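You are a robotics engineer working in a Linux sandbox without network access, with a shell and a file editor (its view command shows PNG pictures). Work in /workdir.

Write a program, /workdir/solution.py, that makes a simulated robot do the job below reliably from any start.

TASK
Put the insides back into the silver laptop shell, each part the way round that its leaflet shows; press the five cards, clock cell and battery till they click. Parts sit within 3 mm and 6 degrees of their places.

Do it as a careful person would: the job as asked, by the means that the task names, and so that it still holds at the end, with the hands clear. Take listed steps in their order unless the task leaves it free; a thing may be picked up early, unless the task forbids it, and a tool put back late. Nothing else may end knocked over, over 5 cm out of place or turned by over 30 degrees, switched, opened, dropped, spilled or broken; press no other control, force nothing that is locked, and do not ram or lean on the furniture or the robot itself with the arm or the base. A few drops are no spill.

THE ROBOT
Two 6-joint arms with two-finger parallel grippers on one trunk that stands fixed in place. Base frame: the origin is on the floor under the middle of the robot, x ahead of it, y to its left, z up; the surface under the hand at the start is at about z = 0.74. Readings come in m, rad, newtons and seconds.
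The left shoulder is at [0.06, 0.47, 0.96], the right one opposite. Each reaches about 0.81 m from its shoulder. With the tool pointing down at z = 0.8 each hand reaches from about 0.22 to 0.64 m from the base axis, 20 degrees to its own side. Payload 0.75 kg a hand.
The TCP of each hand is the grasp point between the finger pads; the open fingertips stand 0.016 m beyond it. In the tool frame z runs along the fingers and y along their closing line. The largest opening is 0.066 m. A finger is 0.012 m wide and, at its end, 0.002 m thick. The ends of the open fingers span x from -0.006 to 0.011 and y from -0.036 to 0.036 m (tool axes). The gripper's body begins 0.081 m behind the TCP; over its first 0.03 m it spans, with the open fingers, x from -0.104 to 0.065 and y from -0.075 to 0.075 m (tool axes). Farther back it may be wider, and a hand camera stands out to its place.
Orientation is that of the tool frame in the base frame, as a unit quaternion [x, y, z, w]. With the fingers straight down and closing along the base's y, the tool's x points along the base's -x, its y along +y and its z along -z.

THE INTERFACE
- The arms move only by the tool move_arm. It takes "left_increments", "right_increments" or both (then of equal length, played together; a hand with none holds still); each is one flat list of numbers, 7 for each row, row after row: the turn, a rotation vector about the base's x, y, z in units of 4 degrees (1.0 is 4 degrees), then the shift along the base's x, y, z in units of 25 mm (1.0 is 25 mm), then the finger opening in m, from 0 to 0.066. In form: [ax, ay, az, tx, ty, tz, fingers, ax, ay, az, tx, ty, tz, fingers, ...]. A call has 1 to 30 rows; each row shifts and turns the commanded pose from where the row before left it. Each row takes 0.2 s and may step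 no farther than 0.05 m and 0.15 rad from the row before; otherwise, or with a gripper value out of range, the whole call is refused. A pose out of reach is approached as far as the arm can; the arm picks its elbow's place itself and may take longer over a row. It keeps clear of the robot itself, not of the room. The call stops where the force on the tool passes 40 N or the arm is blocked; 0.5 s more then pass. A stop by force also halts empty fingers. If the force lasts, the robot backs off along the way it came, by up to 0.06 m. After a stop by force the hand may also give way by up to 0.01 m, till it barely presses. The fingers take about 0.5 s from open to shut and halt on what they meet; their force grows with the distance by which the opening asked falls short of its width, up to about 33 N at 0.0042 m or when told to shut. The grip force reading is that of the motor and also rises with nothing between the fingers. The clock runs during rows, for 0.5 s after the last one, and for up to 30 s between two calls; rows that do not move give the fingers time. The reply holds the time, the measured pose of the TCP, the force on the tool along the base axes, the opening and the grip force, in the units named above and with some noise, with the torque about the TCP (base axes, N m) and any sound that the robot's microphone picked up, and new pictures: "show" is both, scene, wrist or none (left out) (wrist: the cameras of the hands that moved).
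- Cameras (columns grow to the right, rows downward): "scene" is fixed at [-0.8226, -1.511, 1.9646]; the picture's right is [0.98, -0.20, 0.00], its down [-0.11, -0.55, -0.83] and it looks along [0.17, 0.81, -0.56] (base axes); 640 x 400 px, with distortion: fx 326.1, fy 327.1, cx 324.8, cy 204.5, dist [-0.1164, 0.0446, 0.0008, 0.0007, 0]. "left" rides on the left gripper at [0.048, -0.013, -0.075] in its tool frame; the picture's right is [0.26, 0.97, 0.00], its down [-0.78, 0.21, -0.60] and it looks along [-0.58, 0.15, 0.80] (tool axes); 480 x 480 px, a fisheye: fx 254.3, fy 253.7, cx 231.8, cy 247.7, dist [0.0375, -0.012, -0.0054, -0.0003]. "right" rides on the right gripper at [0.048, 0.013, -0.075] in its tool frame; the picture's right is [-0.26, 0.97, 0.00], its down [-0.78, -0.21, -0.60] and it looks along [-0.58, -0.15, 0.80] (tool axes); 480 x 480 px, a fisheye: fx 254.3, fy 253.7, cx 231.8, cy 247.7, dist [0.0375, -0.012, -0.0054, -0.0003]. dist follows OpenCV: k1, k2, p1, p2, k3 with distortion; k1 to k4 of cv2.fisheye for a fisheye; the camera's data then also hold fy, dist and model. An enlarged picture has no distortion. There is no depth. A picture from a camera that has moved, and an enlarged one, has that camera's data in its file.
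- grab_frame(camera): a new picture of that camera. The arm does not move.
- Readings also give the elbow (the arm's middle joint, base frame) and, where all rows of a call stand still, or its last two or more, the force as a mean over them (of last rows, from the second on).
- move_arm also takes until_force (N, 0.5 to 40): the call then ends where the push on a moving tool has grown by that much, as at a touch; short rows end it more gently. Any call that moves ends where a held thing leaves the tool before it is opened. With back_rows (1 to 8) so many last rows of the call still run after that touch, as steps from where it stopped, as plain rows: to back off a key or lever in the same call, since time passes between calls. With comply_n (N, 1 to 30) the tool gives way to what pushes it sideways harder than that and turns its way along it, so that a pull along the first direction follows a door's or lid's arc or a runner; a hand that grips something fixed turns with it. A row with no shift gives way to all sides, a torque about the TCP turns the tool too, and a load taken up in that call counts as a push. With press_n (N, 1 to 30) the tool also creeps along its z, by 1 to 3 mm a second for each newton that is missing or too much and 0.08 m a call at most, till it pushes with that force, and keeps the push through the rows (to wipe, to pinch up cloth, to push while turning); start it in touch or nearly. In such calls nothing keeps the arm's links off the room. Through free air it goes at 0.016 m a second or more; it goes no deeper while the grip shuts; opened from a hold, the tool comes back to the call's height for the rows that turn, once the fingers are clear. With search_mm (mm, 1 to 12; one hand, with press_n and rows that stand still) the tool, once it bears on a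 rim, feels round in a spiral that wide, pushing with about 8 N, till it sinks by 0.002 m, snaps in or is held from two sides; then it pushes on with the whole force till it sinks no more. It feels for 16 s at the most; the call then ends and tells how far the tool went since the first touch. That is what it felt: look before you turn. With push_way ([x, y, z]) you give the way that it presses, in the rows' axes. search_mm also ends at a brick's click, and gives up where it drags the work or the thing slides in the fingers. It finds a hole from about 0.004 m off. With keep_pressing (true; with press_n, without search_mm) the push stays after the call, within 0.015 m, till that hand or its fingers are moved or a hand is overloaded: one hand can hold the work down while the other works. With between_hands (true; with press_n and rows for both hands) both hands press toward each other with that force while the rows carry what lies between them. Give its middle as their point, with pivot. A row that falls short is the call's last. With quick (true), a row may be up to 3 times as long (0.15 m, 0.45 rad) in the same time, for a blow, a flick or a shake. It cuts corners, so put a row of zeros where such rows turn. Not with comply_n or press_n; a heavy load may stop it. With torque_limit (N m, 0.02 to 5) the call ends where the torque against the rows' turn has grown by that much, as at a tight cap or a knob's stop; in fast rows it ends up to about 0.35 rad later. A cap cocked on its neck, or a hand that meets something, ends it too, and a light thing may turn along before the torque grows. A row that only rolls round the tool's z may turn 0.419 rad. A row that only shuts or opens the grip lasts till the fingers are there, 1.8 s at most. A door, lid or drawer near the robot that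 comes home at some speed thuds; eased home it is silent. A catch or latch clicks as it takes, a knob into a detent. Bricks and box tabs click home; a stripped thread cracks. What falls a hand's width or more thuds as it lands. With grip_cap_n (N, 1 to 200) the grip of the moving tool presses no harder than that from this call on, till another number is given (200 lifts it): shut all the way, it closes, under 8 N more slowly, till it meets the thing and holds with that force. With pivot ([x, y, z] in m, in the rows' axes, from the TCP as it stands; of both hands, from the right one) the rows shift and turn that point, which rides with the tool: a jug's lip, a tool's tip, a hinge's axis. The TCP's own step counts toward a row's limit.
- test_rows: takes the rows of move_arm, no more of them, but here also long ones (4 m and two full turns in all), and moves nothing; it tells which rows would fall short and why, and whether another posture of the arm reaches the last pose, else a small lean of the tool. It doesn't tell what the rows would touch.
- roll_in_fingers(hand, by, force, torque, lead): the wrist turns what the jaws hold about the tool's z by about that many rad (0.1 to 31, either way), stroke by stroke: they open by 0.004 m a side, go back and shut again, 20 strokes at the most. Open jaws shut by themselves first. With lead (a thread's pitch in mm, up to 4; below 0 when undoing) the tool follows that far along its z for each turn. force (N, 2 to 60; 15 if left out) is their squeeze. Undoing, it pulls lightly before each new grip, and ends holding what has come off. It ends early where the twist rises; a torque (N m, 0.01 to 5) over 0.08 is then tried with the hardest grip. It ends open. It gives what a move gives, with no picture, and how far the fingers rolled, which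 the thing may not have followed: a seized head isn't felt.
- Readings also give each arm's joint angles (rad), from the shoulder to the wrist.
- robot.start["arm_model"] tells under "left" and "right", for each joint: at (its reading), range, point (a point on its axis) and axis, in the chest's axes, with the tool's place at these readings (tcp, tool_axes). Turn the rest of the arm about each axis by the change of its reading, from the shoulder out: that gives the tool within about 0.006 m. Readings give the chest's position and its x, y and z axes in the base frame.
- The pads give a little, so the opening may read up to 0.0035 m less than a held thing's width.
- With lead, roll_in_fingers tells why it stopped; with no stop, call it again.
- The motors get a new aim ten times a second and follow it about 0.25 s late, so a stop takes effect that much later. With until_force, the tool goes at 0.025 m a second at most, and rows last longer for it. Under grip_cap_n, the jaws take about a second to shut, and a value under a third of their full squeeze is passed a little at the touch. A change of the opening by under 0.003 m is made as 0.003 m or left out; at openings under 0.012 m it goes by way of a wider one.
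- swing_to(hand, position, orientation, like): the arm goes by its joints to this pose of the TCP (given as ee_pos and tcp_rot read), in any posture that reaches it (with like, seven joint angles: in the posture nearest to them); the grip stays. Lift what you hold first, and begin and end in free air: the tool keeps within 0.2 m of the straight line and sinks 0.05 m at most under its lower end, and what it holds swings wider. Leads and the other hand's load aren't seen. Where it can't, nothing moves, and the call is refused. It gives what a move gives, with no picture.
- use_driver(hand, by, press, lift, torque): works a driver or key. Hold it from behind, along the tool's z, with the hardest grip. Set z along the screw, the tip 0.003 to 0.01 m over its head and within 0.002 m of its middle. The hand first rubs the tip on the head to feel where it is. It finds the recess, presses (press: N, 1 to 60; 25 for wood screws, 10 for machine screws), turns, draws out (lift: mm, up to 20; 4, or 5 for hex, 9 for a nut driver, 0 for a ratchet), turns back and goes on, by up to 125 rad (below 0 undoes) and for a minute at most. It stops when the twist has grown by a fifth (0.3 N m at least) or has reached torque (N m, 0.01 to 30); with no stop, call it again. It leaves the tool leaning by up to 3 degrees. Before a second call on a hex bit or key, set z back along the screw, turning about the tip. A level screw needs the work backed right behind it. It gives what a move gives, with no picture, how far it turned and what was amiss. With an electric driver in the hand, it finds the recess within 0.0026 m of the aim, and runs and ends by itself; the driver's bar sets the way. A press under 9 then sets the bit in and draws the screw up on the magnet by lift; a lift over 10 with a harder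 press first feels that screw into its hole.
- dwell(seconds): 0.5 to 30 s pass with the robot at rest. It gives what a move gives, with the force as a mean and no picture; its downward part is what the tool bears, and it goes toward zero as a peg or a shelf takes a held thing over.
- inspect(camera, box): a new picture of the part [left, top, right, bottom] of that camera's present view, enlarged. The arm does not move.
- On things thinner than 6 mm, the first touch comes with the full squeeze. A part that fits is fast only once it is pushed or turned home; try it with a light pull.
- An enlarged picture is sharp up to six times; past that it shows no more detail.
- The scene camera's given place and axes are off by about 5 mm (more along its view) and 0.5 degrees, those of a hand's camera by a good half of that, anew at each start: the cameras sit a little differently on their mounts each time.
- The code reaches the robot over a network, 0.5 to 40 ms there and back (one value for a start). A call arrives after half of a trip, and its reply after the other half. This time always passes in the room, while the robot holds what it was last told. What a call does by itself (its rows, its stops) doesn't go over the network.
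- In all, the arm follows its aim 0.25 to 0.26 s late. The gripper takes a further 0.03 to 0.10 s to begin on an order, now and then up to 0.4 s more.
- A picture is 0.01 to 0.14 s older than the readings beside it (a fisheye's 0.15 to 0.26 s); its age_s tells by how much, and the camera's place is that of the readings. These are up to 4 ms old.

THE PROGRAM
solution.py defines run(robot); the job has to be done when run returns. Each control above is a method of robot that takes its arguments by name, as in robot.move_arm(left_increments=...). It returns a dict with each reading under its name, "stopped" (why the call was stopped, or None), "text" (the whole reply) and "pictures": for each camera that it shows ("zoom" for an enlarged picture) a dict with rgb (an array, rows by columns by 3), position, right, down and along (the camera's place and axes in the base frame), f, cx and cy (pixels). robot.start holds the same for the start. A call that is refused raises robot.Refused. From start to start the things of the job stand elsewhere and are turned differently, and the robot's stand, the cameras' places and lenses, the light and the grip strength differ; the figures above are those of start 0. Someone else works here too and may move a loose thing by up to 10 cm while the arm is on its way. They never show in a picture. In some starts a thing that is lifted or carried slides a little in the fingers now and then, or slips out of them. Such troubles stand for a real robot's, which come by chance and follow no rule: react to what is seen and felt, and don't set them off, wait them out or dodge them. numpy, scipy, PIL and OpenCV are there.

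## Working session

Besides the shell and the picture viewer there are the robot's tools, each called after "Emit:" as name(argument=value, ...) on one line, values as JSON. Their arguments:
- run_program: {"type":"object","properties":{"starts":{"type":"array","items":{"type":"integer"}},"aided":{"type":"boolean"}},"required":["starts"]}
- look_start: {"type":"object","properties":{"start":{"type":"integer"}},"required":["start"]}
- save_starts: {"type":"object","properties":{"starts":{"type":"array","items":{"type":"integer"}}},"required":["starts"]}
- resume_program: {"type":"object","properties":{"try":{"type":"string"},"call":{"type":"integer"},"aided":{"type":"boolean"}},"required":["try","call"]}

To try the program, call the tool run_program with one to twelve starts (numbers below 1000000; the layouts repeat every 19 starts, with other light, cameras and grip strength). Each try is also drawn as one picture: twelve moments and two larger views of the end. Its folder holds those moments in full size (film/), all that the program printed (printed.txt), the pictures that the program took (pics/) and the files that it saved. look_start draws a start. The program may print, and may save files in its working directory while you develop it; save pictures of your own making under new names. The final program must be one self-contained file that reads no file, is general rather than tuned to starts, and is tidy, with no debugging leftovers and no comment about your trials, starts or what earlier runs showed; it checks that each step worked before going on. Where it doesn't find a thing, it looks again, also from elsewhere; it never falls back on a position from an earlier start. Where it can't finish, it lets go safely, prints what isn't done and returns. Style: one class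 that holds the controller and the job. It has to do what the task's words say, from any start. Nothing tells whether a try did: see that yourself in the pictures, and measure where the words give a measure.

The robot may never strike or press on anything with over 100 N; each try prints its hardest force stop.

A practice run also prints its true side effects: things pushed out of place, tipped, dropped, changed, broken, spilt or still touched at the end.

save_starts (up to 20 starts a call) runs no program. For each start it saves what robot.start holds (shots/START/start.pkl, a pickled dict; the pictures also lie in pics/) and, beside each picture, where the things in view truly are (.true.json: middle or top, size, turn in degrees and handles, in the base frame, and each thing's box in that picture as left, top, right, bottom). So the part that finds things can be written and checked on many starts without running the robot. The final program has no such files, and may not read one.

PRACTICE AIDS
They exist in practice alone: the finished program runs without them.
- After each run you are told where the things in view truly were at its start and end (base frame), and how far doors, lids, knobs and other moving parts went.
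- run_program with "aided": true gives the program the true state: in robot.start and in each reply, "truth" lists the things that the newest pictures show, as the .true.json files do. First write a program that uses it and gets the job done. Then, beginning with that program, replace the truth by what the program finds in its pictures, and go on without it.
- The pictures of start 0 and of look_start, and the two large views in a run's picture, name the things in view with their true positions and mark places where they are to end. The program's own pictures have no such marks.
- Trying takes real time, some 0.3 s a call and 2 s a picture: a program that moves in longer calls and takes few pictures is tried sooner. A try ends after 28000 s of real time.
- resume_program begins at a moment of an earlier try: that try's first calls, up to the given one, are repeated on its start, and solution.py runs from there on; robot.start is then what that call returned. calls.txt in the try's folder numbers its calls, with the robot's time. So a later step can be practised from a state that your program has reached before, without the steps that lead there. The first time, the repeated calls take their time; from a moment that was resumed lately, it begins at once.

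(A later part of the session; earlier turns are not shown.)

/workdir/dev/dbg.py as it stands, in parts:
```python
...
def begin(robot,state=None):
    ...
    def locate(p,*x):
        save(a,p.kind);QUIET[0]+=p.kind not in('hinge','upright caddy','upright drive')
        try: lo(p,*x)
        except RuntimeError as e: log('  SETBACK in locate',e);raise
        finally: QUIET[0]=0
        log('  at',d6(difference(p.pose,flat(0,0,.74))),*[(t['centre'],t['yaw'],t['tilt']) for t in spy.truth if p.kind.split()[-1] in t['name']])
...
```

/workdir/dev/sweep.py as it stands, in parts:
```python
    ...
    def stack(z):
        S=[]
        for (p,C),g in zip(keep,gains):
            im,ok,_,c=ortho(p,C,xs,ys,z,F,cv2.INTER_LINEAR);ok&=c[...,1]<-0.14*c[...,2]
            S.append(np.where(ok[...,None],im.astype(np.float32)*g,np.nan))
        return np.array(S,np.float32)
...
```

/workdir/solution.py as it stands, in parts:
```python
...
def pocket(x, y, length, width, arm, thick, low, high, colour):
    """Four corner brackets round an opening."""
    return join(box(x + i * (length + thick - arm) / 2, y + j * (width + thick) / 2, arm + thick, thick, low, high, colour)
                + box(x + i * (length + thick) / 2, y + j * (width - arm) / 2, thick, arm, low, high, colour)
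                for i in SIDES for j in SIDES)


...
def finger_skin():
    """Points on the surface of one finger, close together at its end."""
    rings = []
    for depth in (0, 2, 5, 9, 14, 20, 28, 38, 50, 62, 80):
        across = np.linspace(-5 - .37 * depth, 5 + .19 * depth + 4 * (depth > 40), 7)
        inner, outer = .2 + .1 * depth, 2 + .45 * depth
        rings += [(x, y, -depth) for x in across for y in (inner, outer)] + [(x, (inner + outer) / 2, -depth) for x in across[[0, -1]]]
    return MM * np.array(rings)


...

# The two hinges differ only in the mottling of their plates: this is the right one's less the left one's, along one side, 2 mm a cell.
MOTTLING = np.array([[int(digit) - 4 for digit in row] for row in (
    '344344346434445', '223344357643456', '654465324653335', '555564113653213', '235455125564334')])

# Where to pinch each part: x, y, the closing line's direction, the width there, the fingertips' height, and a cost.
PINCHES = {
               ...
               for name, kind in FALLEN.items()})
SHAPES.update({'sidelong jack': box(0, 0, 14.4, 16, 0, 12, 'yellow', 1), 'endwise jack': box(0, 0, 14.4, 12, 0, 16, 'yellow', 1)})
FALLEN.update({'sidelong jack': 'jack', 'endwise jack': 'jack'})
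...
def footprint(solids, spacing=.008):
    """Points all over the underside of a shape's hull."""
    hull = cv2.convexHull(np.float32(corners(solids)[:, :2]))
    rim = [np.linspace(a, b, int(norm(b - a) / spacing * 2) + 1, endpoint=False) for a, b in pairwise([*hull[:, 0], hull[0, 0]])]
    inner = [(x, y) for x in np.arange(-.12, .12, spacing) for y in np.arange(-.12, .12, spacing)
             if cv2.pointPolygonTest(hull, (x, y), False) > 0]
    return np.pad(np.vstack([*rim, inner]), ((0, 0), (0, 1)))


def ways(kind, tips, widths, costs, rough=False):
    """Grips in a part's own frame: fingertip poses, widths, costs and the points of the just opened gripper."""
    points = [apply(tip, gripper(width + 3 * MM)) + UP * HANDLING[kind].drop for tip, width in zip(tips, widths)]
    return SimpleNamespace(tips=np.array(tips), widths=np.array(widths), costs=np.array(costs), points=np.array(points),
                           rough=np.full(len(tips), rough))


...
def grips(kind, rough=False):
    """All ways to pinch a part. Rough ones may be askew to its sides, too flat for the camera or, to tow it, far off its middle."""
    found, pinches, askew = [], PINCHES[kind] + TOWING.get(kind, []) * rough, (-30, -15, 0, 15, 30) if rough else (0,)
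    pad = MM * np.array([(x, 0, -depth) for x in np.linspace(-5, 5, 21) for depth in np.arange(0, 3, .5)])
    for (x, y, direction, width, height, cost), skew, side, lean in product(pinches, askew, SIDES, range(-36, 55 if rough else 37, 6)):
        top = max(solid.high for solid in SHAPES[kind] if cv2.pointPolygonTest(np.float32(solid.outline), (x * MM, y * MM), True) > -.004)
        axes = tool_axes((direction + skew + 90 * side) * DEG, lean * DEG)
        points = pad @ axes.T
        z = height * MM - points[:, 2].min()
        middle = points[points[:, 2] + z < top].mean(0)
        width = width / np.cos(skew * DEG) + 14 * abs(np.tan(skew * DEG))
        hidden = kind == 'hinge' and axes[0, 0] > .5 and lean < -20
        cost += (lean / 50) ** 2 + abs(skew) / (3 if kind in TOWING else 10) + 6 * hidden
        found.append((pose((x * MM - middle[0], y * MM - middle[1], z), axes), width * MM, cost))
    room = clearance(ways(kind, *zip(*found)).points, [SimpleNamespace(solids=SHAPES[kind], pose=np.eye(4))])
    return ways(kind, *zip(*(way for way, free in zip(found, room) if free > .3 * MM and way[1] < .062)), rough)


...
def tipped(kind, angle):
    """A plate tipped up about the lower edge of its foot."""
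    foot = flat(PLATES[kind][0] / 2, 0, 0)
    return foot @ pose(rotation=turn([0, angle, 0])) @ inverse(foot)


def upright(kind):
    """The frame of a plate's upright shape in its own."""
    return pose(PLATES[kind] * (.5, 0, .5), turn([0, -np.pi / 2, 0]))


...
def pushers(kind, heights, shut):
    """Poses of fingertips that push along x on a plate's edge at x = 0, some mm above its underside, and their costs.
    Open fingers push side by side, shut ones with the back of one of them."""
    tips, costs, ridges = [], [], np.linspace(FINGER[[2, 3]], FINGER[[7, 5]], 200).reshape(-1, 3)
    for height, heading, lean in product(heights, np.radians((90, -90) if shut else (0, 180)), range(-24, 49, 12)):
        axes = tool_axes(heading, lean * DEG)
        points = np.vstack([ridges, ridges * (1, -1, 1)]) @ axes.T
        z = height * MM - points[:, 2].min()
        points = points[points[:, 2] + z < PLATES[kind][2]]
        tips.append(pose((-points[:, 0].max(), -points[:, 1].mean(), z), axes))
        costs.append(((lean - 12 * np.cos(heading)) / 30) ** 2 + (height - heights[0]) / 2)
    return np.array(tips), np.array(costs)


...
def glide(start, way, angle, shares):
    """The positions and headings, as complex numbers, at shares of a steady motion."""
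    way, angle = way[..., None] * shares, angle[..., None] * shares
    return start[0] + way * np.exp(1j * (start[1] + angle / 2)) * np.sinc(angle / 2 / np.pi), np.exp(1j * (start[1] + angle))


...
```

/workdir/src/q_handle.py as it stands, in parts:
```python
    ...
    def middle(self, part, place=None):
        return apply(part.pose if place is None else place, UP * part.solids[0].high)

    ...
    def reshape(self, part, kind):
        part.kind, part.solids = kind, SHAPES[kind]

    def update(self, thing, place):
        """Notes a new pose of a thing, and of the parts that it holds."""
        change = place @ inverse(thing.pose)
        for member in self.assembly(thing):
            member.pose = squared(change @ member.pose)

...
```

```bash
cd /workdir; cat > src/a_geom.py <<'E'
"""Puts the insides back into a laptop shell, with two arms and the cameras on their hands.

Each thing is modelled as a set of coloured prisms and is measured by fitting their edges to enlarged pictures.
The arms are first calibrated on the shell. Then each part, in the leaflet's order, is found, pinched, measured in
the fingers, lined up with its place, felt in, inspected and, if it has a latch, pressed until it clicks.

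Poses are 4 x 4 matrices. Lengths and angles are in m and rad unless a table says otherwise.
"""
from contextlib import suppress
from functools import cache
from heapq import heappop, heappush
from itertools import pairwise, product
from types import SimpleNamespace

import cv2
import numpy as np
from numpy.lib.stride_tricks import sliding_window_view
from scipy.ndimage import gaussian_filter1d
from scipy.optimize import least_squares
from scipy.spatial.transform import Rotation

MM = 1e-3
DEG = np.pi / 180
UP = np.array([0., 0., 1.])
SIDES = (-1, 1)


# ---------------------------------------------------------------------------------------------------------------------
# Poses

def turn(vector):
    """The rotation matrix of a rotation vector."""
    return cv2.Rodrigues(np.asarray(vector, float))[0]


def turn_vector(matrix):
    return Rotation.from_matrix(matrix[:3, :3]).as_rotvec()


def pose(position=(0, 0, 0), rotation=None):
    matrix = np.eye(4)
    matrix[:3, 3] = position
    if rotation is not None:
        matrix[:3, :3] = rotation
    return matrix


def flat(x, y, z, yaw=0.):
    """A level pose."""
    return pose((x, y, z), turn(UP * yaw))


def inverse(matrix):
    return pose(-matrix[:3, 3] @ matrix[:3, :3], matrix[:3, :3].T)


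def apply(matrix, points):
    """Points moved by a pose, or by each of many poses."""
    origin = matrix[:3, 3] if matrix.ndim == 2 else matrix[..., None, :3, 3]
    return np.asarray(points) @ np.swapaxes(matrix[..., :3, :3], -1, -2) + origin


def shifted(matrix, shift):
    return pose(matrix[:3, 3] + shift, matrix[:3, :3])


def nudged(matrix, step):
    """The pose moved by a shift and a turn about its own origin, both in the outer axes."""
    return pose(matrix[:3, 3] + step[:3], turn(step[3:]) @ matrix[:3, :3])


def difference(goal, start):
    """The shift and the turn that nudge one pose into another."""
    return np.r_[goal[:3, 3] - start[:3, 3], turn_vector(goal[:3, :3] @ start[:3, :3].T)]


def squared(matrix):
    """A pose rid of the rounding errors of many products."""
    return pose(matrix[:3, 3], turn(turn_vector(matrix)))


def yaw_of(matrix):
    return np.arctan2(matrix[1, 0] - matrix[0, 1], matrix[0, 0] + matrix[1, 1])


def wrap(angle):
    return (angle + np.pi) % (2 * np.pi) - np.pi


def norm(vector):
    return np.linalg.norm(vector, axis=-1)


def unit(vector):
    return vector / np.maximum(norm(vector), 1e-12)[..., None]


def tool_axes(heading, lean=0.):
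    """The tool's rotation with the fingers down, leaning toward `heading` and closing across it."""
    return turn(UP * heading) @ turn([0, -lean, 0]) @ np.diag([-1., 1., -1.])


# ---------------------------------------------------------------------------------------------------------------------
# The arms. Joint angles are those of the right arm; the left arm's are mirrored on reading.

HANDS = ('left', 'right')
SHOULDER = {'left': np.array([.06, .47, .96]), 'right': np.array([.06, -.47, .96])}
MIRROR = {'left': np.array([-1, 1, 1, -1, 1, -1]), 'right': np.ones(6)}
UPPER_ARM, CRANK, FOREARM, HAND = np.hypot(.3, .06), np.arctan2(.06, .3), .3, .1995
FLANGE = np.array([[0., 0, 1], [0, 1, 0], [-1, 0, 0]])
LOW = np.array([-1.9, -1.815, CRANK + .23, -2.5, .18, -3.054])
HIGH = np.array([1.9, 1.222, 3.107, 2.5, 2.199, 3.054])
STIFFNESS = np.array([43., 265, 227, 78, 37, 10.4])


def forward(hand, q):
    """The tool's pose and its Jacobian at the joint angles q."""
    waist = turn([0, 0, q[0]])
    elbow = SHOULDER[hand] + UPPER_ARM * waist @ [np.sin(q[1] + CRANK), 0, np.cos(q[1] + CRANK)]
    forearm = waist @ turn([0, q[1] + q[2] - np.pi / 2, 0])
    wrist = elbow + FOREARM * forearm[:, 0]
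    palm = forearm @ turn([q[3], 0, 0]) @ turn([0, q[4], 0])
    tcp = wrist + HAND * palm[:, 0]
    axes = np.array([UP, waist[:, 1], waist[:, 1], forearm[:, 0], palm[:, 1], palm[:, 0]])
    points = np.array([SHOULDER[hand], SHOULDER[hand], elbow, wrist, wrist, wrist])
    jacobian = np.vstack([np.cross(axes, tcp - points).T, axes.T])
    return pose(tcp, palm @ turn([q[5], 0, 0]) @ FLANGE), jacobian


def backward(hand, tool, near=None):
    """The joint angles of one or many tool poses, with the wrist bent down (or as at `near`); NaN beyond reach."""
    x, y, z = np.moveaxis(tool[..., :3, 3] - HAND * tool[..., :3, 2] - SHOULDER[hand], -1, 0)
    cosine = (x * x + y * y + z * z - UPPER_ARM ** 2 - FOREARM ** 2) / (2 * UPPER_ARM * FOREARM)
    bend = np.arccos(np.where(np.abs(cosine) <= 1, cosine, np.nan))
    waist = np.arctan2(y, x)
    upper = np.arctan2(np.hypot(x, y), z) - np.arctan2(FOREARM * np.sin(bend), UPPER_ARM + FOREARM * np.cos(bend))
    lower = upper + bend
    along = np.stack([np.sin(lower) * np.cos(waist), np.sin(lower) * np.sin(waist), np.cos(lower)], -1)
    across = np.stack([-np.sin(waist), np.cos(waist), 0 * waist], -1)
    wrist = np.stack([along, across, np.cross(along, across)], -2) @ tool[..., :3, :3] @ FLANGE.T
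    q = np.stack([waist, upper - CRANK, bend + CRANK,
                  np.arctan2(wrist[..., 1, 0], -wrist[..., 2, 0]),
                  np.arccos(np.clip(wrist[..., 0, 0], -1, 1)),
                  np.arctan2(wrist[..., 0, 1], wrist[..., 0, 2])], -1)
    if near is not None and abs(wrap(q[3] - near[3])) > np.pi / 2 and q[4] + near[4] < .8:
        q[3:] = wrap(q[3] + np.pi), -q[4], wrap(q[5] + np.pi)
    return q


def leeway(q):
    """How far joint angles stay from their limits and from a stretched elbow or wrist; negative beyond."""
    return np.nan_to_num(np.minimum(q - LOW, HIGH - q).min(-1), nan=-1)


def slack(hand, q):
    """Where the soft joints' aims lie from their angles: the sag, and half the width of the friction band."""
    tool, jacobian = forward(hand, q)
    lever = np.cross(tool[:3, 2], jacobian[3:].T)[:, 2]
    forearm = np.sin(q[1] + q[2])
    shoulder = 15 * np.sin(q[1] + CRANK) + 12 * forearm + 5 * lever[1]
    sag = -np.array([0, shoulder, 10 * forearm + 3 * lever[2], 0, 4 * lever[4], 0])
    band = np.array([3.8, 1.5 + .44 * abs(shoulder), 5, 1.5, 1, 4])
    return sag * 1e-3, band * 1e-3


E
cat > src/b_models.py <<'E'
# ---------------------------------------------------------------------------------------------------------------------
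# What the things look like. A shape is a list of solids: upright convex prisms, given in mm in the thing's own frame.

COLOURS = {
    'soot': (27, 27, 26), 'black': (58, 58, 57), 'grey': (127, 125, 123), 'silver': (159, 155, 148),
    'steel': (162, 167, 169), 'metal': (182, 181, 174), 'chrome': (211, 208, 203), 'white': (228, 227, 223),
    'cream': (224, 220, 196), 'brass': (160, 156, 132), 'tan': (125, 110, 95), 'gold': (175, 150, 85),
    'yellow': (232, 193, 62), 'copper': (165, 101, 60), 'red': (152, 78, 75), 'rose': (161, 71, 92),
    'pink': (209, 154, 161), 'green': (68, 115, 76), 'blue': (70, 101, 142), 'mat': (82, 115, 142),
    'slate': (112, 114, 116)}


def join(shapes):
    return [solid for shape in shapes for solid in shape]


def prism(points, low, high, colour):
    outline = np.array(points, float) * MM
    bounds = outline.min(0), outline.max(0)
    return [SimpleNamespace(outline=outline, bounds=bounds, low=low * MM, high=high * MM, colour=colour)]


def box(x, y, length, width, low, high, colour, radius=0):
    angles = (np.arange(4)[:, None] + ([.1, .5, .9] if radius else [.5])).ravel() * np.pi / 2
    rays = np.c_[np.cos(angles), np.sin(angles)]
    return prism((x, y) + np.sign(rays) * (length / 2 - radius, width / 2 - radius) + rays * radius, low, high, colour)


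def disc(x, y, diameter, low, high, colour):
    angles = np.arange(24) * np.pi / 12
    return prism(np.c_[x + np.cos(angles) * diameter / 2, y + np.sin(angles) * diameter / 2], low, high, colour)


def bar(start, end, width, low, high, colour):
    along = unit(np.subtract(end, start, dtype=float)) * width / 2
    across = np.array([-along[1], along[0]])
    return prism([start - across, end - across, end + across, start + across], low, high, colour)


def pocket(x, y, length, width, arm, thick, low, high, colour):
    """Four corner brackets round an opening."""
    return join(
        box(x + i * (length + thick - arm) / 2, y + j * (width + thick) / 2, arm + thick, thick, low, high, colour)
        + box(x + i * (length + thick) / 2, y + j * (width - arm) / 2, thick, arm, low, high, colour)
        for i in SIDES for j in SIDES)


def card_slot(x, y, length, width):
    return (box(x, y, length - 5, width - 5, 1.8, 5.1, 'black')
            + pocket(x, y, length + .8, width + .8, 3.9, 2.3, 1.8, 7.9, 'cream')
            + box(x - length / 2 - 2.6, y, 4.4, width - 9, 1.8, 5.6, 'white'))


def level(solid, z):
    """A solid's outline at a height."""
    points = np.full((len(solid.outline), 3), float(z))
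    points[:, :2] = solid.outline
    return points


def corners(solids):
    return np.vstack([level(solid, z) for solid in solids for z in (solid.low, solid.high)])


def moved(solids, place):
    return join(prism(apply(place, level(solid, 0))[:, :2] / MM,
                      (place[2, 3] + solid.low) / MM, (place[2, 3] + solid.high) / MM, solid.colour)
                for solid in solids)


def footprint(solids, spacing=.008):
    """Points all over the underside of a shape's hull."""
    hull = cv2.convexHull(np.float32(corners(solids)[:, :2]))
    rim = [np.linspace(start, end, int(norm(end - start) / spacing * 2) + 1, endpoint=False)
           for start, end in pairwise([*hull[:, 0], hull[0, 0]])]
    line = np.arange(-.12, .12, spacing)
    inner = [point for point in product(line, line) if cv2.pointPolygonTest(hull, point, False) > 0]
    return np.pad(np.vstack([*rim, inner]), ((0, 0), (0, 1)))


def clearance(points, things, most=.012):
    """The least distance, up to `most`, from each set of points to the things and to the space under them."""
    every = points.reshape(-1, 3)
    least = np.full(len(every), most)

    def within(some, low, high, top):
        x, y, z = some.T
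        return np.flatnonzero((x > low[0] - most) & (x < high[0] + most)
                              & (y > low[1] - most) & (y < high[1] + most) & (z < top + most))

    for thing in things:
        hull = apply(thing.pose, corners(thing.solids))
        near = within(every, hull.min(0), hull.max(0), hull[:, 2].max())
        if not len(near):
            continue
        local = apply(inverse(thing.pose), every[near])
        for solid in thing.solids:
            close = within(local, *solid.bounds, solid.high)
            if len(close):
                normals = unit(np.roll(solid.outline, -1, 0) - solid.outline) @ [[0, -1], [1, 0]]
                aside = (local[close, :2] @ normals.T - (solid.outline * normals).sum(1)).max(1)
                least[near[close]] = np.minimum(least[near[close]], np.maximum(aside, local[close, 2] - solid.high))
    return least.reshape(points.shape[:-1]).min(-1)


SHAPES = {
    'shell': (
        # Floor and walls.
        box(0, 0, 370, 245, 1, 4, 'silver')
        + box(0, 121.3, 370, 2.4, 4, 15.5, 'steel') + box(-183.8, 0, 2.4, 245, 4, 15.5, 'steel')
        + box(-28, -121.3, 314, 2.4, 4, 15.5, 'steel') + box(165, -121.3, 40, 2.4, 4, 15.5, 'steel')
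        + box(183.8, 94.7, 2.4, 55.6, 4, 15.5, 'steel')
        # Posts and pins for the board and the blower.
        + join(disc(x, y, 8, 4, 7.8, 'black') + disc(x, y, 4.8, 7.8, 7.8, 'gold') for x, y in (
            (-88, 58.8), (-30, 31.8), (43, 58.8), (27, 21.8),
            (-40.1, -35.2), (27, -66.2), (-40.1, -88.2), (-88, -110.2)))
        + join(disc(x, y, 8, 4, 7.8, 'black') + disc(x, y, 3.4, 7.8, 13, 'gold')
               for x, y in ((-88, -8.2), (43, -110.2)))
        + join(disc(-105, y, 3.5, 4, 14.7, 'gold') for y in (54.8, 8.8))
        # Seats of the hinges and speakers, the battery, the caddy, the reader, the port board and the jack.
        + join(box(i * 162.5, 96.1, 36.8, 38.6, 4, 9.8, 'black')
               + pocket(i * 122, 96, 25.2, 39.2, 6, 2.1, 4, 9.4, 'black')
               + join(disc(i * 151, 96.1 + j * 12, 3.3, 9.8, 15.5, 'gold') for j in SIDES) for i in SIDES)
        + pocket(0, 94.8, 205.4, 45.3, 10, 2.1, 4, 12.3, 'black') + box(50, 70.1, 25.3, 3.7, 4, 11.8, 'black')
        + pocket(-143, -66.2, 71.2, 101.2, 10, 2.3, 4, 9.5, 'black') + box(-143, -12.5, 40, 5.8, 4, 10.8, 'black')
        + pocket(92, -92.1, 61.2, 43.2, 6, 2.2, 4, 8.3, 'black')
        + pocket(164, -92.1, 27.2, 43.2, 6, 2.2, 4, 8.3, 'black')
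        + pocket(136.6, -108.2, 13.3, 17.3, 3.2, 2, 4, 8.7, 'black')
        # Rails and stop of the drive.
        + join(box(118.1, 1.9 + j * 64.8, 123.4, 2.3, 4, 11.2, 'black')
               + box(63, 1.9 + j * 64.8, 14, 2.3, 11.2, 17.5, 'black')
               + box(63, 1.9 + j * 62.5, 14, 7, 17.5, 19, 'metal') for j in SIDES)
        + box(54.2, 1.9, 4.4, 43.7, 4, 13.6, 'black')),
    'board': (
        # Plate, heat sink and holes.
        box(0, -.1, 145, 183, 0, 1.8, 'blue') + box(0, 0, 26, 26, 1.8, 16, 'soot')
        + join(disc(x, y, 9.1, 1.8, 1.8, 'copper') + disc(x, y, 4.6, 1.8, 1.8, 'blue')
               for x, y in ((-65.5, 17.2), (65.5, -85)))
        # The chip's socket and the pipe's posts.
        + box(-35.5, 57.4, 42.2, 42.2, 1.8, 5.1, 'rose') + pocket(-35.5, 57.4, 36.2, 36.2, 5.2, 2.2, 5.1, 7.2, 'rose')
        + join(disc(-35.5, 57.4 + j * 27, 8, 1.8, 8.2, 'grey') + disc(-35.5, 57.4 + j * 27, 2.8, 8.2, 15, 'grey')
               for j in SIDES)
        # The cards' slots, the cell's holder and the coils.
        + card_slot(6.7, 57.4, 22, 42) + card_slot(49.8, 47.5, 30, 68) + card_slot(49.8, -40.8, 30, 68)
        + card_slot(-41.5, -16.8, 30, 27) + card_slot(-41.5, -63, 26, 22)
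        + disc(2.7, -63, 25.3, 1.8, 4.5, 'cream') + box(2.7, -63, 3.8, 11.8, 4.5, 4.5, 'gold')
        + join(disc(2.7 + i * 8.3, -63 + j * 8.3, 2.4, 4.5, 7.5, 'cream') for i in SIDES for j in SIDES)
        + join(box(x, y, 6.8, 6.8, 1.8, 5.1, 'grey')
               for x, y in ((-65.5, 63.5), (-65.5, 51.5), (-65.5, 39.5), (-47.5, 17.3)))),
    'chip': (
        box(0, 0, 34.8, 34.8, 0, 1.4, 'green') + box(0, 0, 12.5, 11, 1.4, 1.6, 'grey')
        + box(-1, 14, 16, 5, 1.4, 1.4, 'black') + box(-4, -15.2, 3, 3, 1.4, 1.4, 'white')
        + prism([(-16.7, 16.7), (-16.7, 14.2), (-14.2, 16.7)], 1.4, 1.4, 'gold')),
    'memory': (
        box(0, 0, 30, 68, 0, 1.4, 'green') + box(-13.3, 0, 3, 63, 1.4, 1.4, 'gold')
        + join(box(3, j * y, 13.8, 12, 1.4, 2.8, 'black') for y in (8, 24) for j in SIDES)
        + box(4, 0, 9.1, 34.2, 2.8, 2.8, 'white')),
    'storage': (
        box(0, 0, 22, 42, 0, 1.4, 'black') + box(-9.3, 0, 3, 37, 1.4, 1.4, 'gold')
        + box(2, 0, 14, 36, 1.4, 3, 'black') + box(2, 0, 10.1, 33.1, 3, 3, 'white')),
    'modem': (
        box(0, 0, 26, 22, 0, 1.4, 'red') + box(-11.3, 0, 3, 17, 1.4, 1.4, 'gold')
        + box(2, 0, 18, 16, 1.4, 3, 'black') + box(2, 0, 14.1, 13.2, 3, 3, 'white')),
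    'radio': (
        box(0, 0, 30, 27, 0, 1.4, 'green') + box(-13.3, 0, 3, 22, 1.4, 1.4, 'gold')
        + box(2, 0, 21.8, 20.8, 1.4, 3, 'chrome')),
    'cell': disc(0, 0, 20, 0, 3.2, 'metal'),
    'blower': (
        box(0, 0, 60, 60, 0, 10, 'black', 5) + disc(-2, 0, 17.3, 10, 10, 'white')
        + box(-27, 0, 5, 50.4, 10, 10, 'yellow')),
    'reader': (
        box(0, 0, 60, 42, 0, 1.4, 'green') + box(0, -4, 53.8, 32.8, 1.4, 8, 'chrome')
        + box(12, 16.8, 22, 4.8, 1.4, 4.4, 'cream') + join(box(x, -4, 4.8, 13.8, 8, 8, 'black') for x in (-16, 0, 16))),
    'port': (
        box(0, 0, 26, 42, 0, 1.4, 'green') + box(-9, 0, 4, 16, 1.4, 4.2, 'cream')
        + join(box(5, j * 10, 15, 14, 1.4, 8, 'chrome') for j in SIDES)),
    'jack': box(0, 0, 12, 16, 0, 14.4, 'yellow', 1) + box(0, -5, 9, 3.9, 15, 15, 'black'),
    'speaker': box(0, 0, 24, 38, 0, 11.4, 'black', 3.3) + box(0, 0, 9.1, 19.1, 12.3, 12.3, 'chrome', 4.4),
    'hinge': (
        box(0, 0, 34, 38, 0, 2, 'brass', 3) + join(disc(-10, j * 12, 5, 2, 2, 'black') for j in SIDES)
        + box(1.5, 0, 15, 7.8, 9, 9, 'tan') + box(3, 0, 3.8, 11.8, 2, 12.6, 'brass')
        + box(12, 0, 5.3, 11.3, 6, 51.9, 'steel')),
    'caddy': (
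        box(0, 0, 70, 100, 0, 9, 'black') + box(0, -2, 69, 95.2, 9.4, 9.4, 'chrome') + box(0, 48, 36, 3.2, 9, 9, 'gold')
        + disc(0, 31, 15.7, 9.4, 9.4, 'grey') + disc(0, 31, 12.8, 9.4, 9.4, 'chrome')
        + box(0, -12, 56, 58, 9.4, 9.4, 'white')),
    'drive': (
        box(1.3, 0, 126, 125.5, 0, 13, 'steel') + box(-63, 0, 2.8, 128, 0, 13.5, 'black')
        + box(3.4, 0, 62, 46, 13, 13, 'white')),
    'upright caddy': box(-.3, 0, 8.8, 100, 0, 70, 'black') + box(4.4, -2, .6, 95.2, .5, 69.5, 'chrome'),
    'upright drive': (
        box(0, 0, 13, 125.5, 0, 126, 'steel') + box(0, 0, 13.2, 128, 126, 128.7, 'black')
        + box(-.1, 18.1, 4, 13.2, 128.7, 128.7, 'grey')),
    'battery': (
        box(0, 0, 204, 44.3, 0, 16, 'black', 4) + box(-24.2, 0, 84.3, 28.2, 18, 18, 'white')
        + box(50.8, -18, 26, 5.2, 18, 18, 'yellow')),
    'pipe': (
        box(-59, -1, 15, 60, 0, 11.5, 'copper') + box(56, 0, 28, 28, 7.5, 10.5, 'copper')
        + box(56, 0, 13.7, 66, 10.5, 11.8, 'steel') + join(disc(56, j * 27, 4.4, 11.8, 11.8, 'black') for j in SIDES)
        + join(bar(start, end, 7.7, 11.5, 14.2, 'copper') for start, end in pairwise(
            ((-59, -30.4), (-59, 20.8), (-51, 28), (-.6, 28), (9.1, 21.3), (23.1, 4.1), (34, 0), (69, 0))))),
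}

# Turns, in degrees, that make no difference to a part.
EQUAL_TURNS = {'speaker': (0, 180), 'cell': range(0, 360, 15)}

# Shifts along y, in mm, at which a part looks much like itself, so that a fit has to be begun from each of them.
SLIDES = {'memory': (0, -16, 16), 'upright caddy': (0, -8, 8, -16, 16), 'upright drive': (0, -8, 8, -16, 16, -24, 24)}

# The two hinges differ only in the mottling of their plates. This is the right one's less the left one's,
# along one side, at 2 mm a cell.
MOTTLING = np.array([[int(digit) - 4 for digit in row] for row in (
    '344344346434445', '223344357643456', '654465324653335', '555564113653213', '235455125564334')])

# The heights of the pink pads, and of the pedestals on them that hold the thin parts.
PAD, PEDESTAL = .0055, .0135


# ---------------------------------------------------------------------------------------------------------------------
# The leaflet's steps: each part, what it sits on, and its place there (x, y, z in mm, turn in degrees).

STEPS = (
    ('blower', 'shell', -128, 31.8, 4, 0),
    ('jack', 'shell', 136.6, -108.2, 4, 0),
    ('board', 'shell', -22.5, -25.3, 7.8, 0),
    ('chip', 'board', -35.5, 57.4, 5.6, 0),
    ('pipe', 'board', -91.5, 57.4, -2, 0),
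    ('memory', 'board', 49.8, 47.5, 5.1, 0),
    ('memory', 'board', 49.8, -40.8, 5.1, 0),
    ('cell', 'board', 2.7, -63, 4.5, 0),
    ('modem', 'board', -41.5, -63, 5.1, 0),
    ('radio', 'board', -41.5, -16.8, 5.1, 0),
    ('storage', 'board', 6.7, 57.4, 5.1, 0),
    ('port', 'shell', 164, -92.1, 4, 0),
    ('reader', 'shell', 92, -92.1, 4, 0),
    ('caddy', 'shell', -143, -66.2, 4, 0),
    ('drive', 'shell', 120.7, 1.9, 4, 180),
    ('speaker', 'shell', -122, 96, 4, 0),
    ('speaker', 'shell', 122, 96, 4, 0),
    ('battery', 'shell', 0, 94.8, 4, 0),
    ('hinge', 'shell', -161, 96.1, 9.8, 180),
    ('hinge', 'shell', 161, 96.1, 9.8, 0))
CARDS = ('memory', 'storage', 'modem', 'radio')
THIN = (*CARDS, 'chip', 'cell')
CLICKING = (*CARDS, 'cell', 'battery')
UNDER = {**dict.fromkeys(THIN, ['board']), 'pipe': ['blower', 'chip']}


# ---------------------------------------------------------------------------------------------------------------------
# The gripper, in the frame of the point between its fingertips, and the ways to pinch the parts.

WIDEST = .066
FINGER = MM * np.array([(5, .2, 0), (-5, .2, 0), (5, 2, 0), (-5, 2, 0),
                        (-40, 9, -95), (-40, 46, -95), (23, 9, -95), (23, 46, -95)])
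BODY = MM * np.array([*product(np.linspace(-107, 62, 7), np.linspace(-75, 75, 5), (-97, -127))])

# Where to pinch each part: x, y, the closing line's direction, the width there, the fingertips' height, and a cost.
PINCHES = {
    'blower': ([(0, y, 0, 60, 3, abs(y) / 20) for y in (-10, 0, 10)]
               + [(x, 0, 90, 60, 3, abs(x) / 20) for x in (-10, 0, 10)]),
    'jack': [(0, 0, 0, 12, 6.5, 0), (0, 0, 90, 16, 6.5, .2)],
    'board': [(0, 0, 0, 26, 5, 0), (0, 0, 90, 26, 5, 0)],
    'chip': [(0, 0, 0, 34.8, -.6, 0), (0, 0, 90, 34.8, -.6, .2)],
    'pipe': [(-20, 28, 90, 7.7, 9.5, .2), (-10, 28, 90, 7.7, 9.5, 0), (16, 12.7, 39, 7.7, 9.5, .3)],
    'memory': [(0, y, 0, 30, -.3, abs(y) / 20) for y in (-12, 0, 12)],
    'storage': [(0, 0, 0, 22, -.3, .6), (0, 0, 90, 42, -.3, 0)],
    'modem': [(0, 0, 0, 26, -.3, .6), (0, 0, 90, 22, -.3, 0)],
    'radio': [(0, 0, 0, 30, -.3, .6), (0, 0, 90, 27, -.3, 0)],
    'cell': [(0, 0, direction, 20, .3, 0) for direction in range(0, 180, 30)],
    'port': [(5, 0, 90, 34, 2.5, 0), (5, -10, 0, 15, 4.6, .8), (5, 10, 0, 15, 4.6, .8)],
    'reader': [(0, -4, 0, 53.8, 2.5, .2), (-8, -4, 90, 32.8, 2.5, 0)],
    'speaker': [(0, 0, 0, 24, 4, 0), (0, 0, 90, 38, 6, .1), (0, 0, 0, 24, 6, .2)],
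    'battery': [(x, 0, 90, 44, z, abs(x) / 20 + (z < 7)) for x in (-20, -10, 0, 10, 20) for z in (2, 9.5)],
    'hinge': [(12, 0, 0, 6, 25, 0), (12, 0, 90, 12, 25, .2)],
    'upright caddy': [(0, 0, 0, 9.4, 48, 0)],
    'upright drive': [(0, 0, 0, 13, 104, 0)],
}
TOWING = {'battery': [(x, 0, 90, 44, 9.5, .5) for x in (-90, -70, -45, 45, 70, 90)]}

# The squeeze in N (200 is the full one), the height of what guides a part into its place,
# and how far above its place it may be let go.
HANDLING = {
    kind: SimpleNamespace(squeeze=squeeze, rim=rim * MM, drop=drop * MM) for kinds, squeeze, rim, drop in (
        (CARDS, 12, 2.8, 1.6),
        (['chip'], 12, 1.8, 1.2),
        (['cell'], 10, 3, 1.3),
        (['blower'], 20, 10.7, 0),
        (['board'], 200, 5.2, 0),
        (['pipe'], 20, 6, 0),
        (['jack', 'port', 'reader'], 15, 4.7, 0),
        (['speaker'], 25, 5.7, 0),
        (['hinge'], 15, 5.7, 0),
        (['battery'], 200, 8.3, 4.5),
        (['upright caddy'], 200, 5.5, 1.8),
        (['upright drive'], 200, 7.2, 1.8)) for kind in kinds}


def overturned(kind):
    """The shape of a part that lies on its back, where it shows no marks."""
    solids = SHAPES[kind]
    return moved(solids[:1], flat(0, 0, max(solid.high for solid in solids) - solids[0].high))


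def end_pinches(solid, height):
    """Pinches across each of the four ends of a solid."""
    size = np.ptp(solid.outline, axis=0) / MM
    return [(*np.roll((end * max(0, size[axis] / 2 - 9), 0), axis), 90 - 90 * axis, size[1 - axis], height, 0)
            for axis in (0, 1) for end in SIDES]


# A small part that slips out of the fingers may land on its back, and the jack also on a side.
FALLEN = {'fallen ' + kind: kind for kind in (*THIN, 'blower', 'port', 'reader', 'speaker', 'jack')}
SHAPES.update({name: overturned(kind) for name, kind in FALLEN.items()})
FALLEN.update({'sidelong jack': 'jack', 'endwise jack': 'jack'})
SHAPES.update({'sidelong jack': box(0, 0, 14.4, 16, 0, 12, 'yellow', 1),
               'endwise jack': box(0, 0, 14.4, 12, 0, 16, 'yellow', 1)})
HANDLING.update({name: HANDLING[kind] for name, kind in FALLEN.items()})
PINCHES.update({name: end_pinches(SHAPES[name][0], -.3 if kind in THIN else 4) for name, kind in FALLEN.items()})


def fingers(tip, gap, margin):
    """The corners of both fingers, grown by a margin."""
    grown = (FINGER[:, None] + margin * np.array([(1, 1, 1), (1, -1, 1), (-1, -1, 1), (-1, 1, 1)])).reshape(-1, 3)
    return [apply(tip, (grown + (0, gap / 2, 0)) * (1, side, 1)) for side in SIDES]


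@cache
def finger_skin():
    """Points on the surface of one finger, close together at its end."""
    points = []
    for depth in (0, 2, 5, 9, 14, 20, 28, 38, 50, 62, 80):
        across = np.linspace(-5 - .37 * depth, 5 + .19 * depth + 4 * (depth > 40), 7)
        inner, outer = .2 + .1 * depth, 2 + .45 * depth
        points += [(x, y, -depth) for x in across for y in (inner, outer)]
        points += [(x, (inner + outer) / 2, -depth) for x in across[[0, -1]]]
    return MM * np.array(points)


def gripper(gap):
    """Points on the surface of the whole gripper."""
    return np.vstack([(finger_skin() + (0, gap / 2, 0)) * (1, side, 1) for side in SIDES] + [BODY])


def grip_set(kind, tips, widths, costs, rough=False):
    """Grips in a part's own frame: fingertip poses, widths, costs and the points of the just opened gripper."""
    points = [apply(tip, gripper(width + 3 * MM)) + UP * HANDLING[kind].drop for tip, width in zip(tips, widths)]
    return SimpleNamespace(tips=np.array(tips), widths=np.array(widths), costs=np.array(costs),
                           points=np.array(points), rough=np.full(len(tips), rough))


@cache
def grips(kind, rough=False):
    """All ways to pinch a part.
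    Rough ones may be askew to its sides, too flat for the camera or, to tow it, far off its middle."""
    pinches, skews, leans = PINCHES[kind], (0,), range(-36, 37, 6)
    if rough:
        pinches, skews, leans = pinches + TOWING.get(kind, []), (-30, -15, 0, 15, 30), range(-36, 55, 6)
    pad = MM * np.array([(x, 0, -depth) for x in np.linspace(-5, 5, 21) for depth in np.arange(0, 3, .5)])
    found = []
    for (x, y, direction, width, height, cost), skew, side, lean in product(pinches, skews, SIDES, leans):
        top = max(solid.high for solid in SHAPES[kind]
                  if cv2.pointPolygonTest(np.float32(solid.outline), (x * MM, y * MM), True) > -.004)
        axes = tool_axes((direction + skew + 90 * side) * DEG, lean * DEG)
        points = pad @ axes.T
        z = height * MM - points[:, 2].min()
        contact = points[points[:, 2] + z < top].mean(0)
        width = width / np.cos(skew * DEG) + 14 * abs(np.tan(skew * DEG))
        hidden = kind == 'hinge' and axes[0, 0] > .5 and lean < -20
        cost += (lean / 50) ** 2 + abs(skew) / (3 if kind in TOWING else 10) + 6 * hidden
        found.append((pose((x * MM - contact[0], y * MM - contact[1], z), axes), width * MM, cost))
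    rooms = clearance(grip_set(kind, *zip(*found)).points, [SimpleNamespace(solids=SHAPES[kind], pose=np.eye(4))])
    found = [(tip, width, cost) for (tip, width, cost), room in zip(found, rooms) if room > .3 * MM and width < .062]
    return grip_set(kind, *zip(*found), rough)


# ---------------------------------------------------------------------------------------------------------------------
# The caddy and the drive are plates, wider than the fingers open. Each is pushed till its foot, its +x end, meets the
# shell. It is tipped up there, taken by its faces, set on its foot at a slant some way short of its place, lowered,
# and nudged home.

PLATES = {'caddy': MM * np.array([70, 100, 9.4]), 'drive': MM * np.array([128.7, 127, 13.2])}
SHORT = {'caddy': .0065, 'drive': .026}
SLANT = 45 * DEG
AROUND_PLATE, UNDER_PLATE = .04, .05  # Finger openings.


def tipped(kind, angle):
    """A plate tipped up about the lower edge of its foot."""
    foot = flat(PLATES[kind][0] / 2, 0, 0)
    return foot @ pose(rotation=turn([0, angle, 0])) @ inverse(foot)


def upright(kind):
    """The frame of a plate's upright shape in its own."""
    return pose(PLATES[kind] * (.5, 0, .5), turn([0, -np.pi / 2, 0]))


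def quarter(side):
    """The turn toward one of four sides."""
    return flat(0, 0, 0, side * np.pi / 2)


def halves(kind, side):
    """Half a plate's length and width when it is pushed toward one of its sides, and the opening to push it with."""
    length, width = PLATES[kind][side % 2] / 2, PLATES[kind][1 - side % 2] / 2
    return length, width, np.minimum(2 * width - .018, WIDEST)


@cache
def pushers(kind, heights, shut):
    """Poses of fingertips that push along x on a plate's edge at x = 0, some mm above its underside, and their costs.
    Open fingers push side by side, shut ones with the back of one of them."""
    ridges = np.linspace(FINGER[[2, 3]], FINGER[[7, 5]], 200).reshape(-1, 3)
    tips, costs = [], []
    for height, heading, lean in product(heights, np.radians((90, -90) if shut else (0, 180)), range(-24, 49, 12)):
        axes = tool_axes(heading, lean * DEG)
        points = np.vstack([ridges, ridges * (1, -1, 1)]) @ axes.T
        z = height * MM - points[:, 2].min()
        points = points[points[:, 2] + z < PLATES[kind][2]]
        tips.append(pose((-points[:, 0].max(), -points[:, 1].mean(), z), axes))
        costs.append(((lean - 12 * np.cos(heading)) / 30) ** 2 + (height - heights[0]) / 2)
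    return np.array(tips), np.array(costs)


@cache
def levers(kind, step):
    """Paths on which the open fingers tip a plate up by the pad of one of them, its foot against a stop, in steps of
    some degrees, and their costs. The tool rolls along for part of the way."""
    length, _, thickness = PLATES[kind]
    paths, costs = [], []
    for side, lean, follow in product(SIDES, (0, 15, 30, -15), (50, 40, 30)):
        rear = -length / 2, 0, .003 + .005 * abs(np.sin(lean * DEG))
        path = []
        for angle in np.radians(np.arange(0, 91, step)):
            axes = turn([0, min(angle, follow * DEG) - 14 * DEG, 0]) @ tool_axes(side * np.pi / 2, lean * DEG)
            contact = apply(tipped(kind, angle), rear) - (thickness * np.sin(angle), 0, 0)
            path.append(pose(contact - side * axes[:, 1] * WIDEST / 2, axes))
        paths.append(path)
        costs.append(abs(lean) / 20 + (50 - follow) / 10)
    return np.array(paths), np.array(costs)


@cache
def lowerings(kind):
    """Paths on which the open fingers let a slanting plate down on the lower one and draw that out from under it,
    and the slant in degrees from which the plate drops on each."""
    rear, under = (-PLATES[kind][0] / 2, 0, 0), turn([0, SLANT, 0]) @ (.013, 0, UNDER_PLATE / 2)
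    paths, drops = [], []
    for side, lean, drop in product(SIDES, (0, 15, -15, 30), np.arange(2, 22, 1.5)):
        axes = turn([0, SLANT - np.pi / 2, 0]) @ tool_axes(side * np.pi / 2, lean * DEG)
        path = [pose(apply(tipped(kind, angle), rear) + under, axes) for angle in np.radians(np.linspace(26, drop, 5))]
        paths.append(path + [shifted(path[-1], (-out, 0, 0)) for out in (.008, .016, .024)])
        drops.append(drop)
    return np.array(paths), np.array(drops)


def twist(starts, ends):
    """The steady motion between spots (x + i y, yaw) in the plane: the way in the mover's own axes, and the turn."""
    angle = wrap((ends - starts)[..., 1].real)
    way = (ends - starts)[..., 0] * np.exp(-1j * (starts[..., 1] + angle / 2)) / np.sinc(angle / 2 / np.pi)
    return way, angle


def glide(start, way, angle, shares):
    """The positions and headings, as complex numbers, at shares of a steady motion."""
    way, angle = way[..., None] * shares, angle[..., None] * shares
    positions = start[0] + way * np.exp(1j * (start[1] + angle / 2)) * np.sinc(angle / 2 / np.pi)
    return positions, np.exp(1j * (start[1] + angle))


def level_poses(positions, headings, z):
    """The poses of positions and headings that are given as complex numbers."""
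    matrices = np.tile(flat(0, 0, z), (len(positions), 1, 1))
    for column, values in ((0, headings), (1, 1j * headings), (3, positions)):
        matrices[:, 0, column], matrices[:, 1, column] = values.real, values.imag
    return matrices


def thrust(kind, way, angle):
    """How to push a plate through steady motions: toward which side, where across it, and how near it is to slip."""
    side = np.rint(np.angle(way) / np.pi * 2).astype(int) % 4
    way = way / 1j ** side + 1e-9
    length, width, gap = halves(kind, side)
    across = -((length ** 2 + width ** 2 / 3) * angle + length * way.imag) / way.real
    play = width - gap / 2 - .007
    slip = np.maximum(np.abs(way.imag) / (.005 + .1 * way.real), np.abs(across) / (width - .012))
    return side, np.clip(across, -play, play), slip


E
awk 'length>120{print FILENAME": "FNR": "length}' src/a_geom.py src/b_models.py; grep -n "tool_axes(.*,.*,.*)" src/*.py | grep -v "^src/a_" | cut -c1-170; grep -n "oval\|lever_point\|ways(" src/*.py dev/dbg.py| cut -c1-140
```

```text
src/q_handle.py:230:        turned = pose(rotation=tool_axes(0, (76 if 'jack' in hold.part.kind else 112) * DEG - np.arcsin(start[2, 0])))
src/q_handle.py:367:            options = ways(part.kind, [shifted(inverse(hold.place), UP * .9 * MM)], [hold.width], [0])
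```

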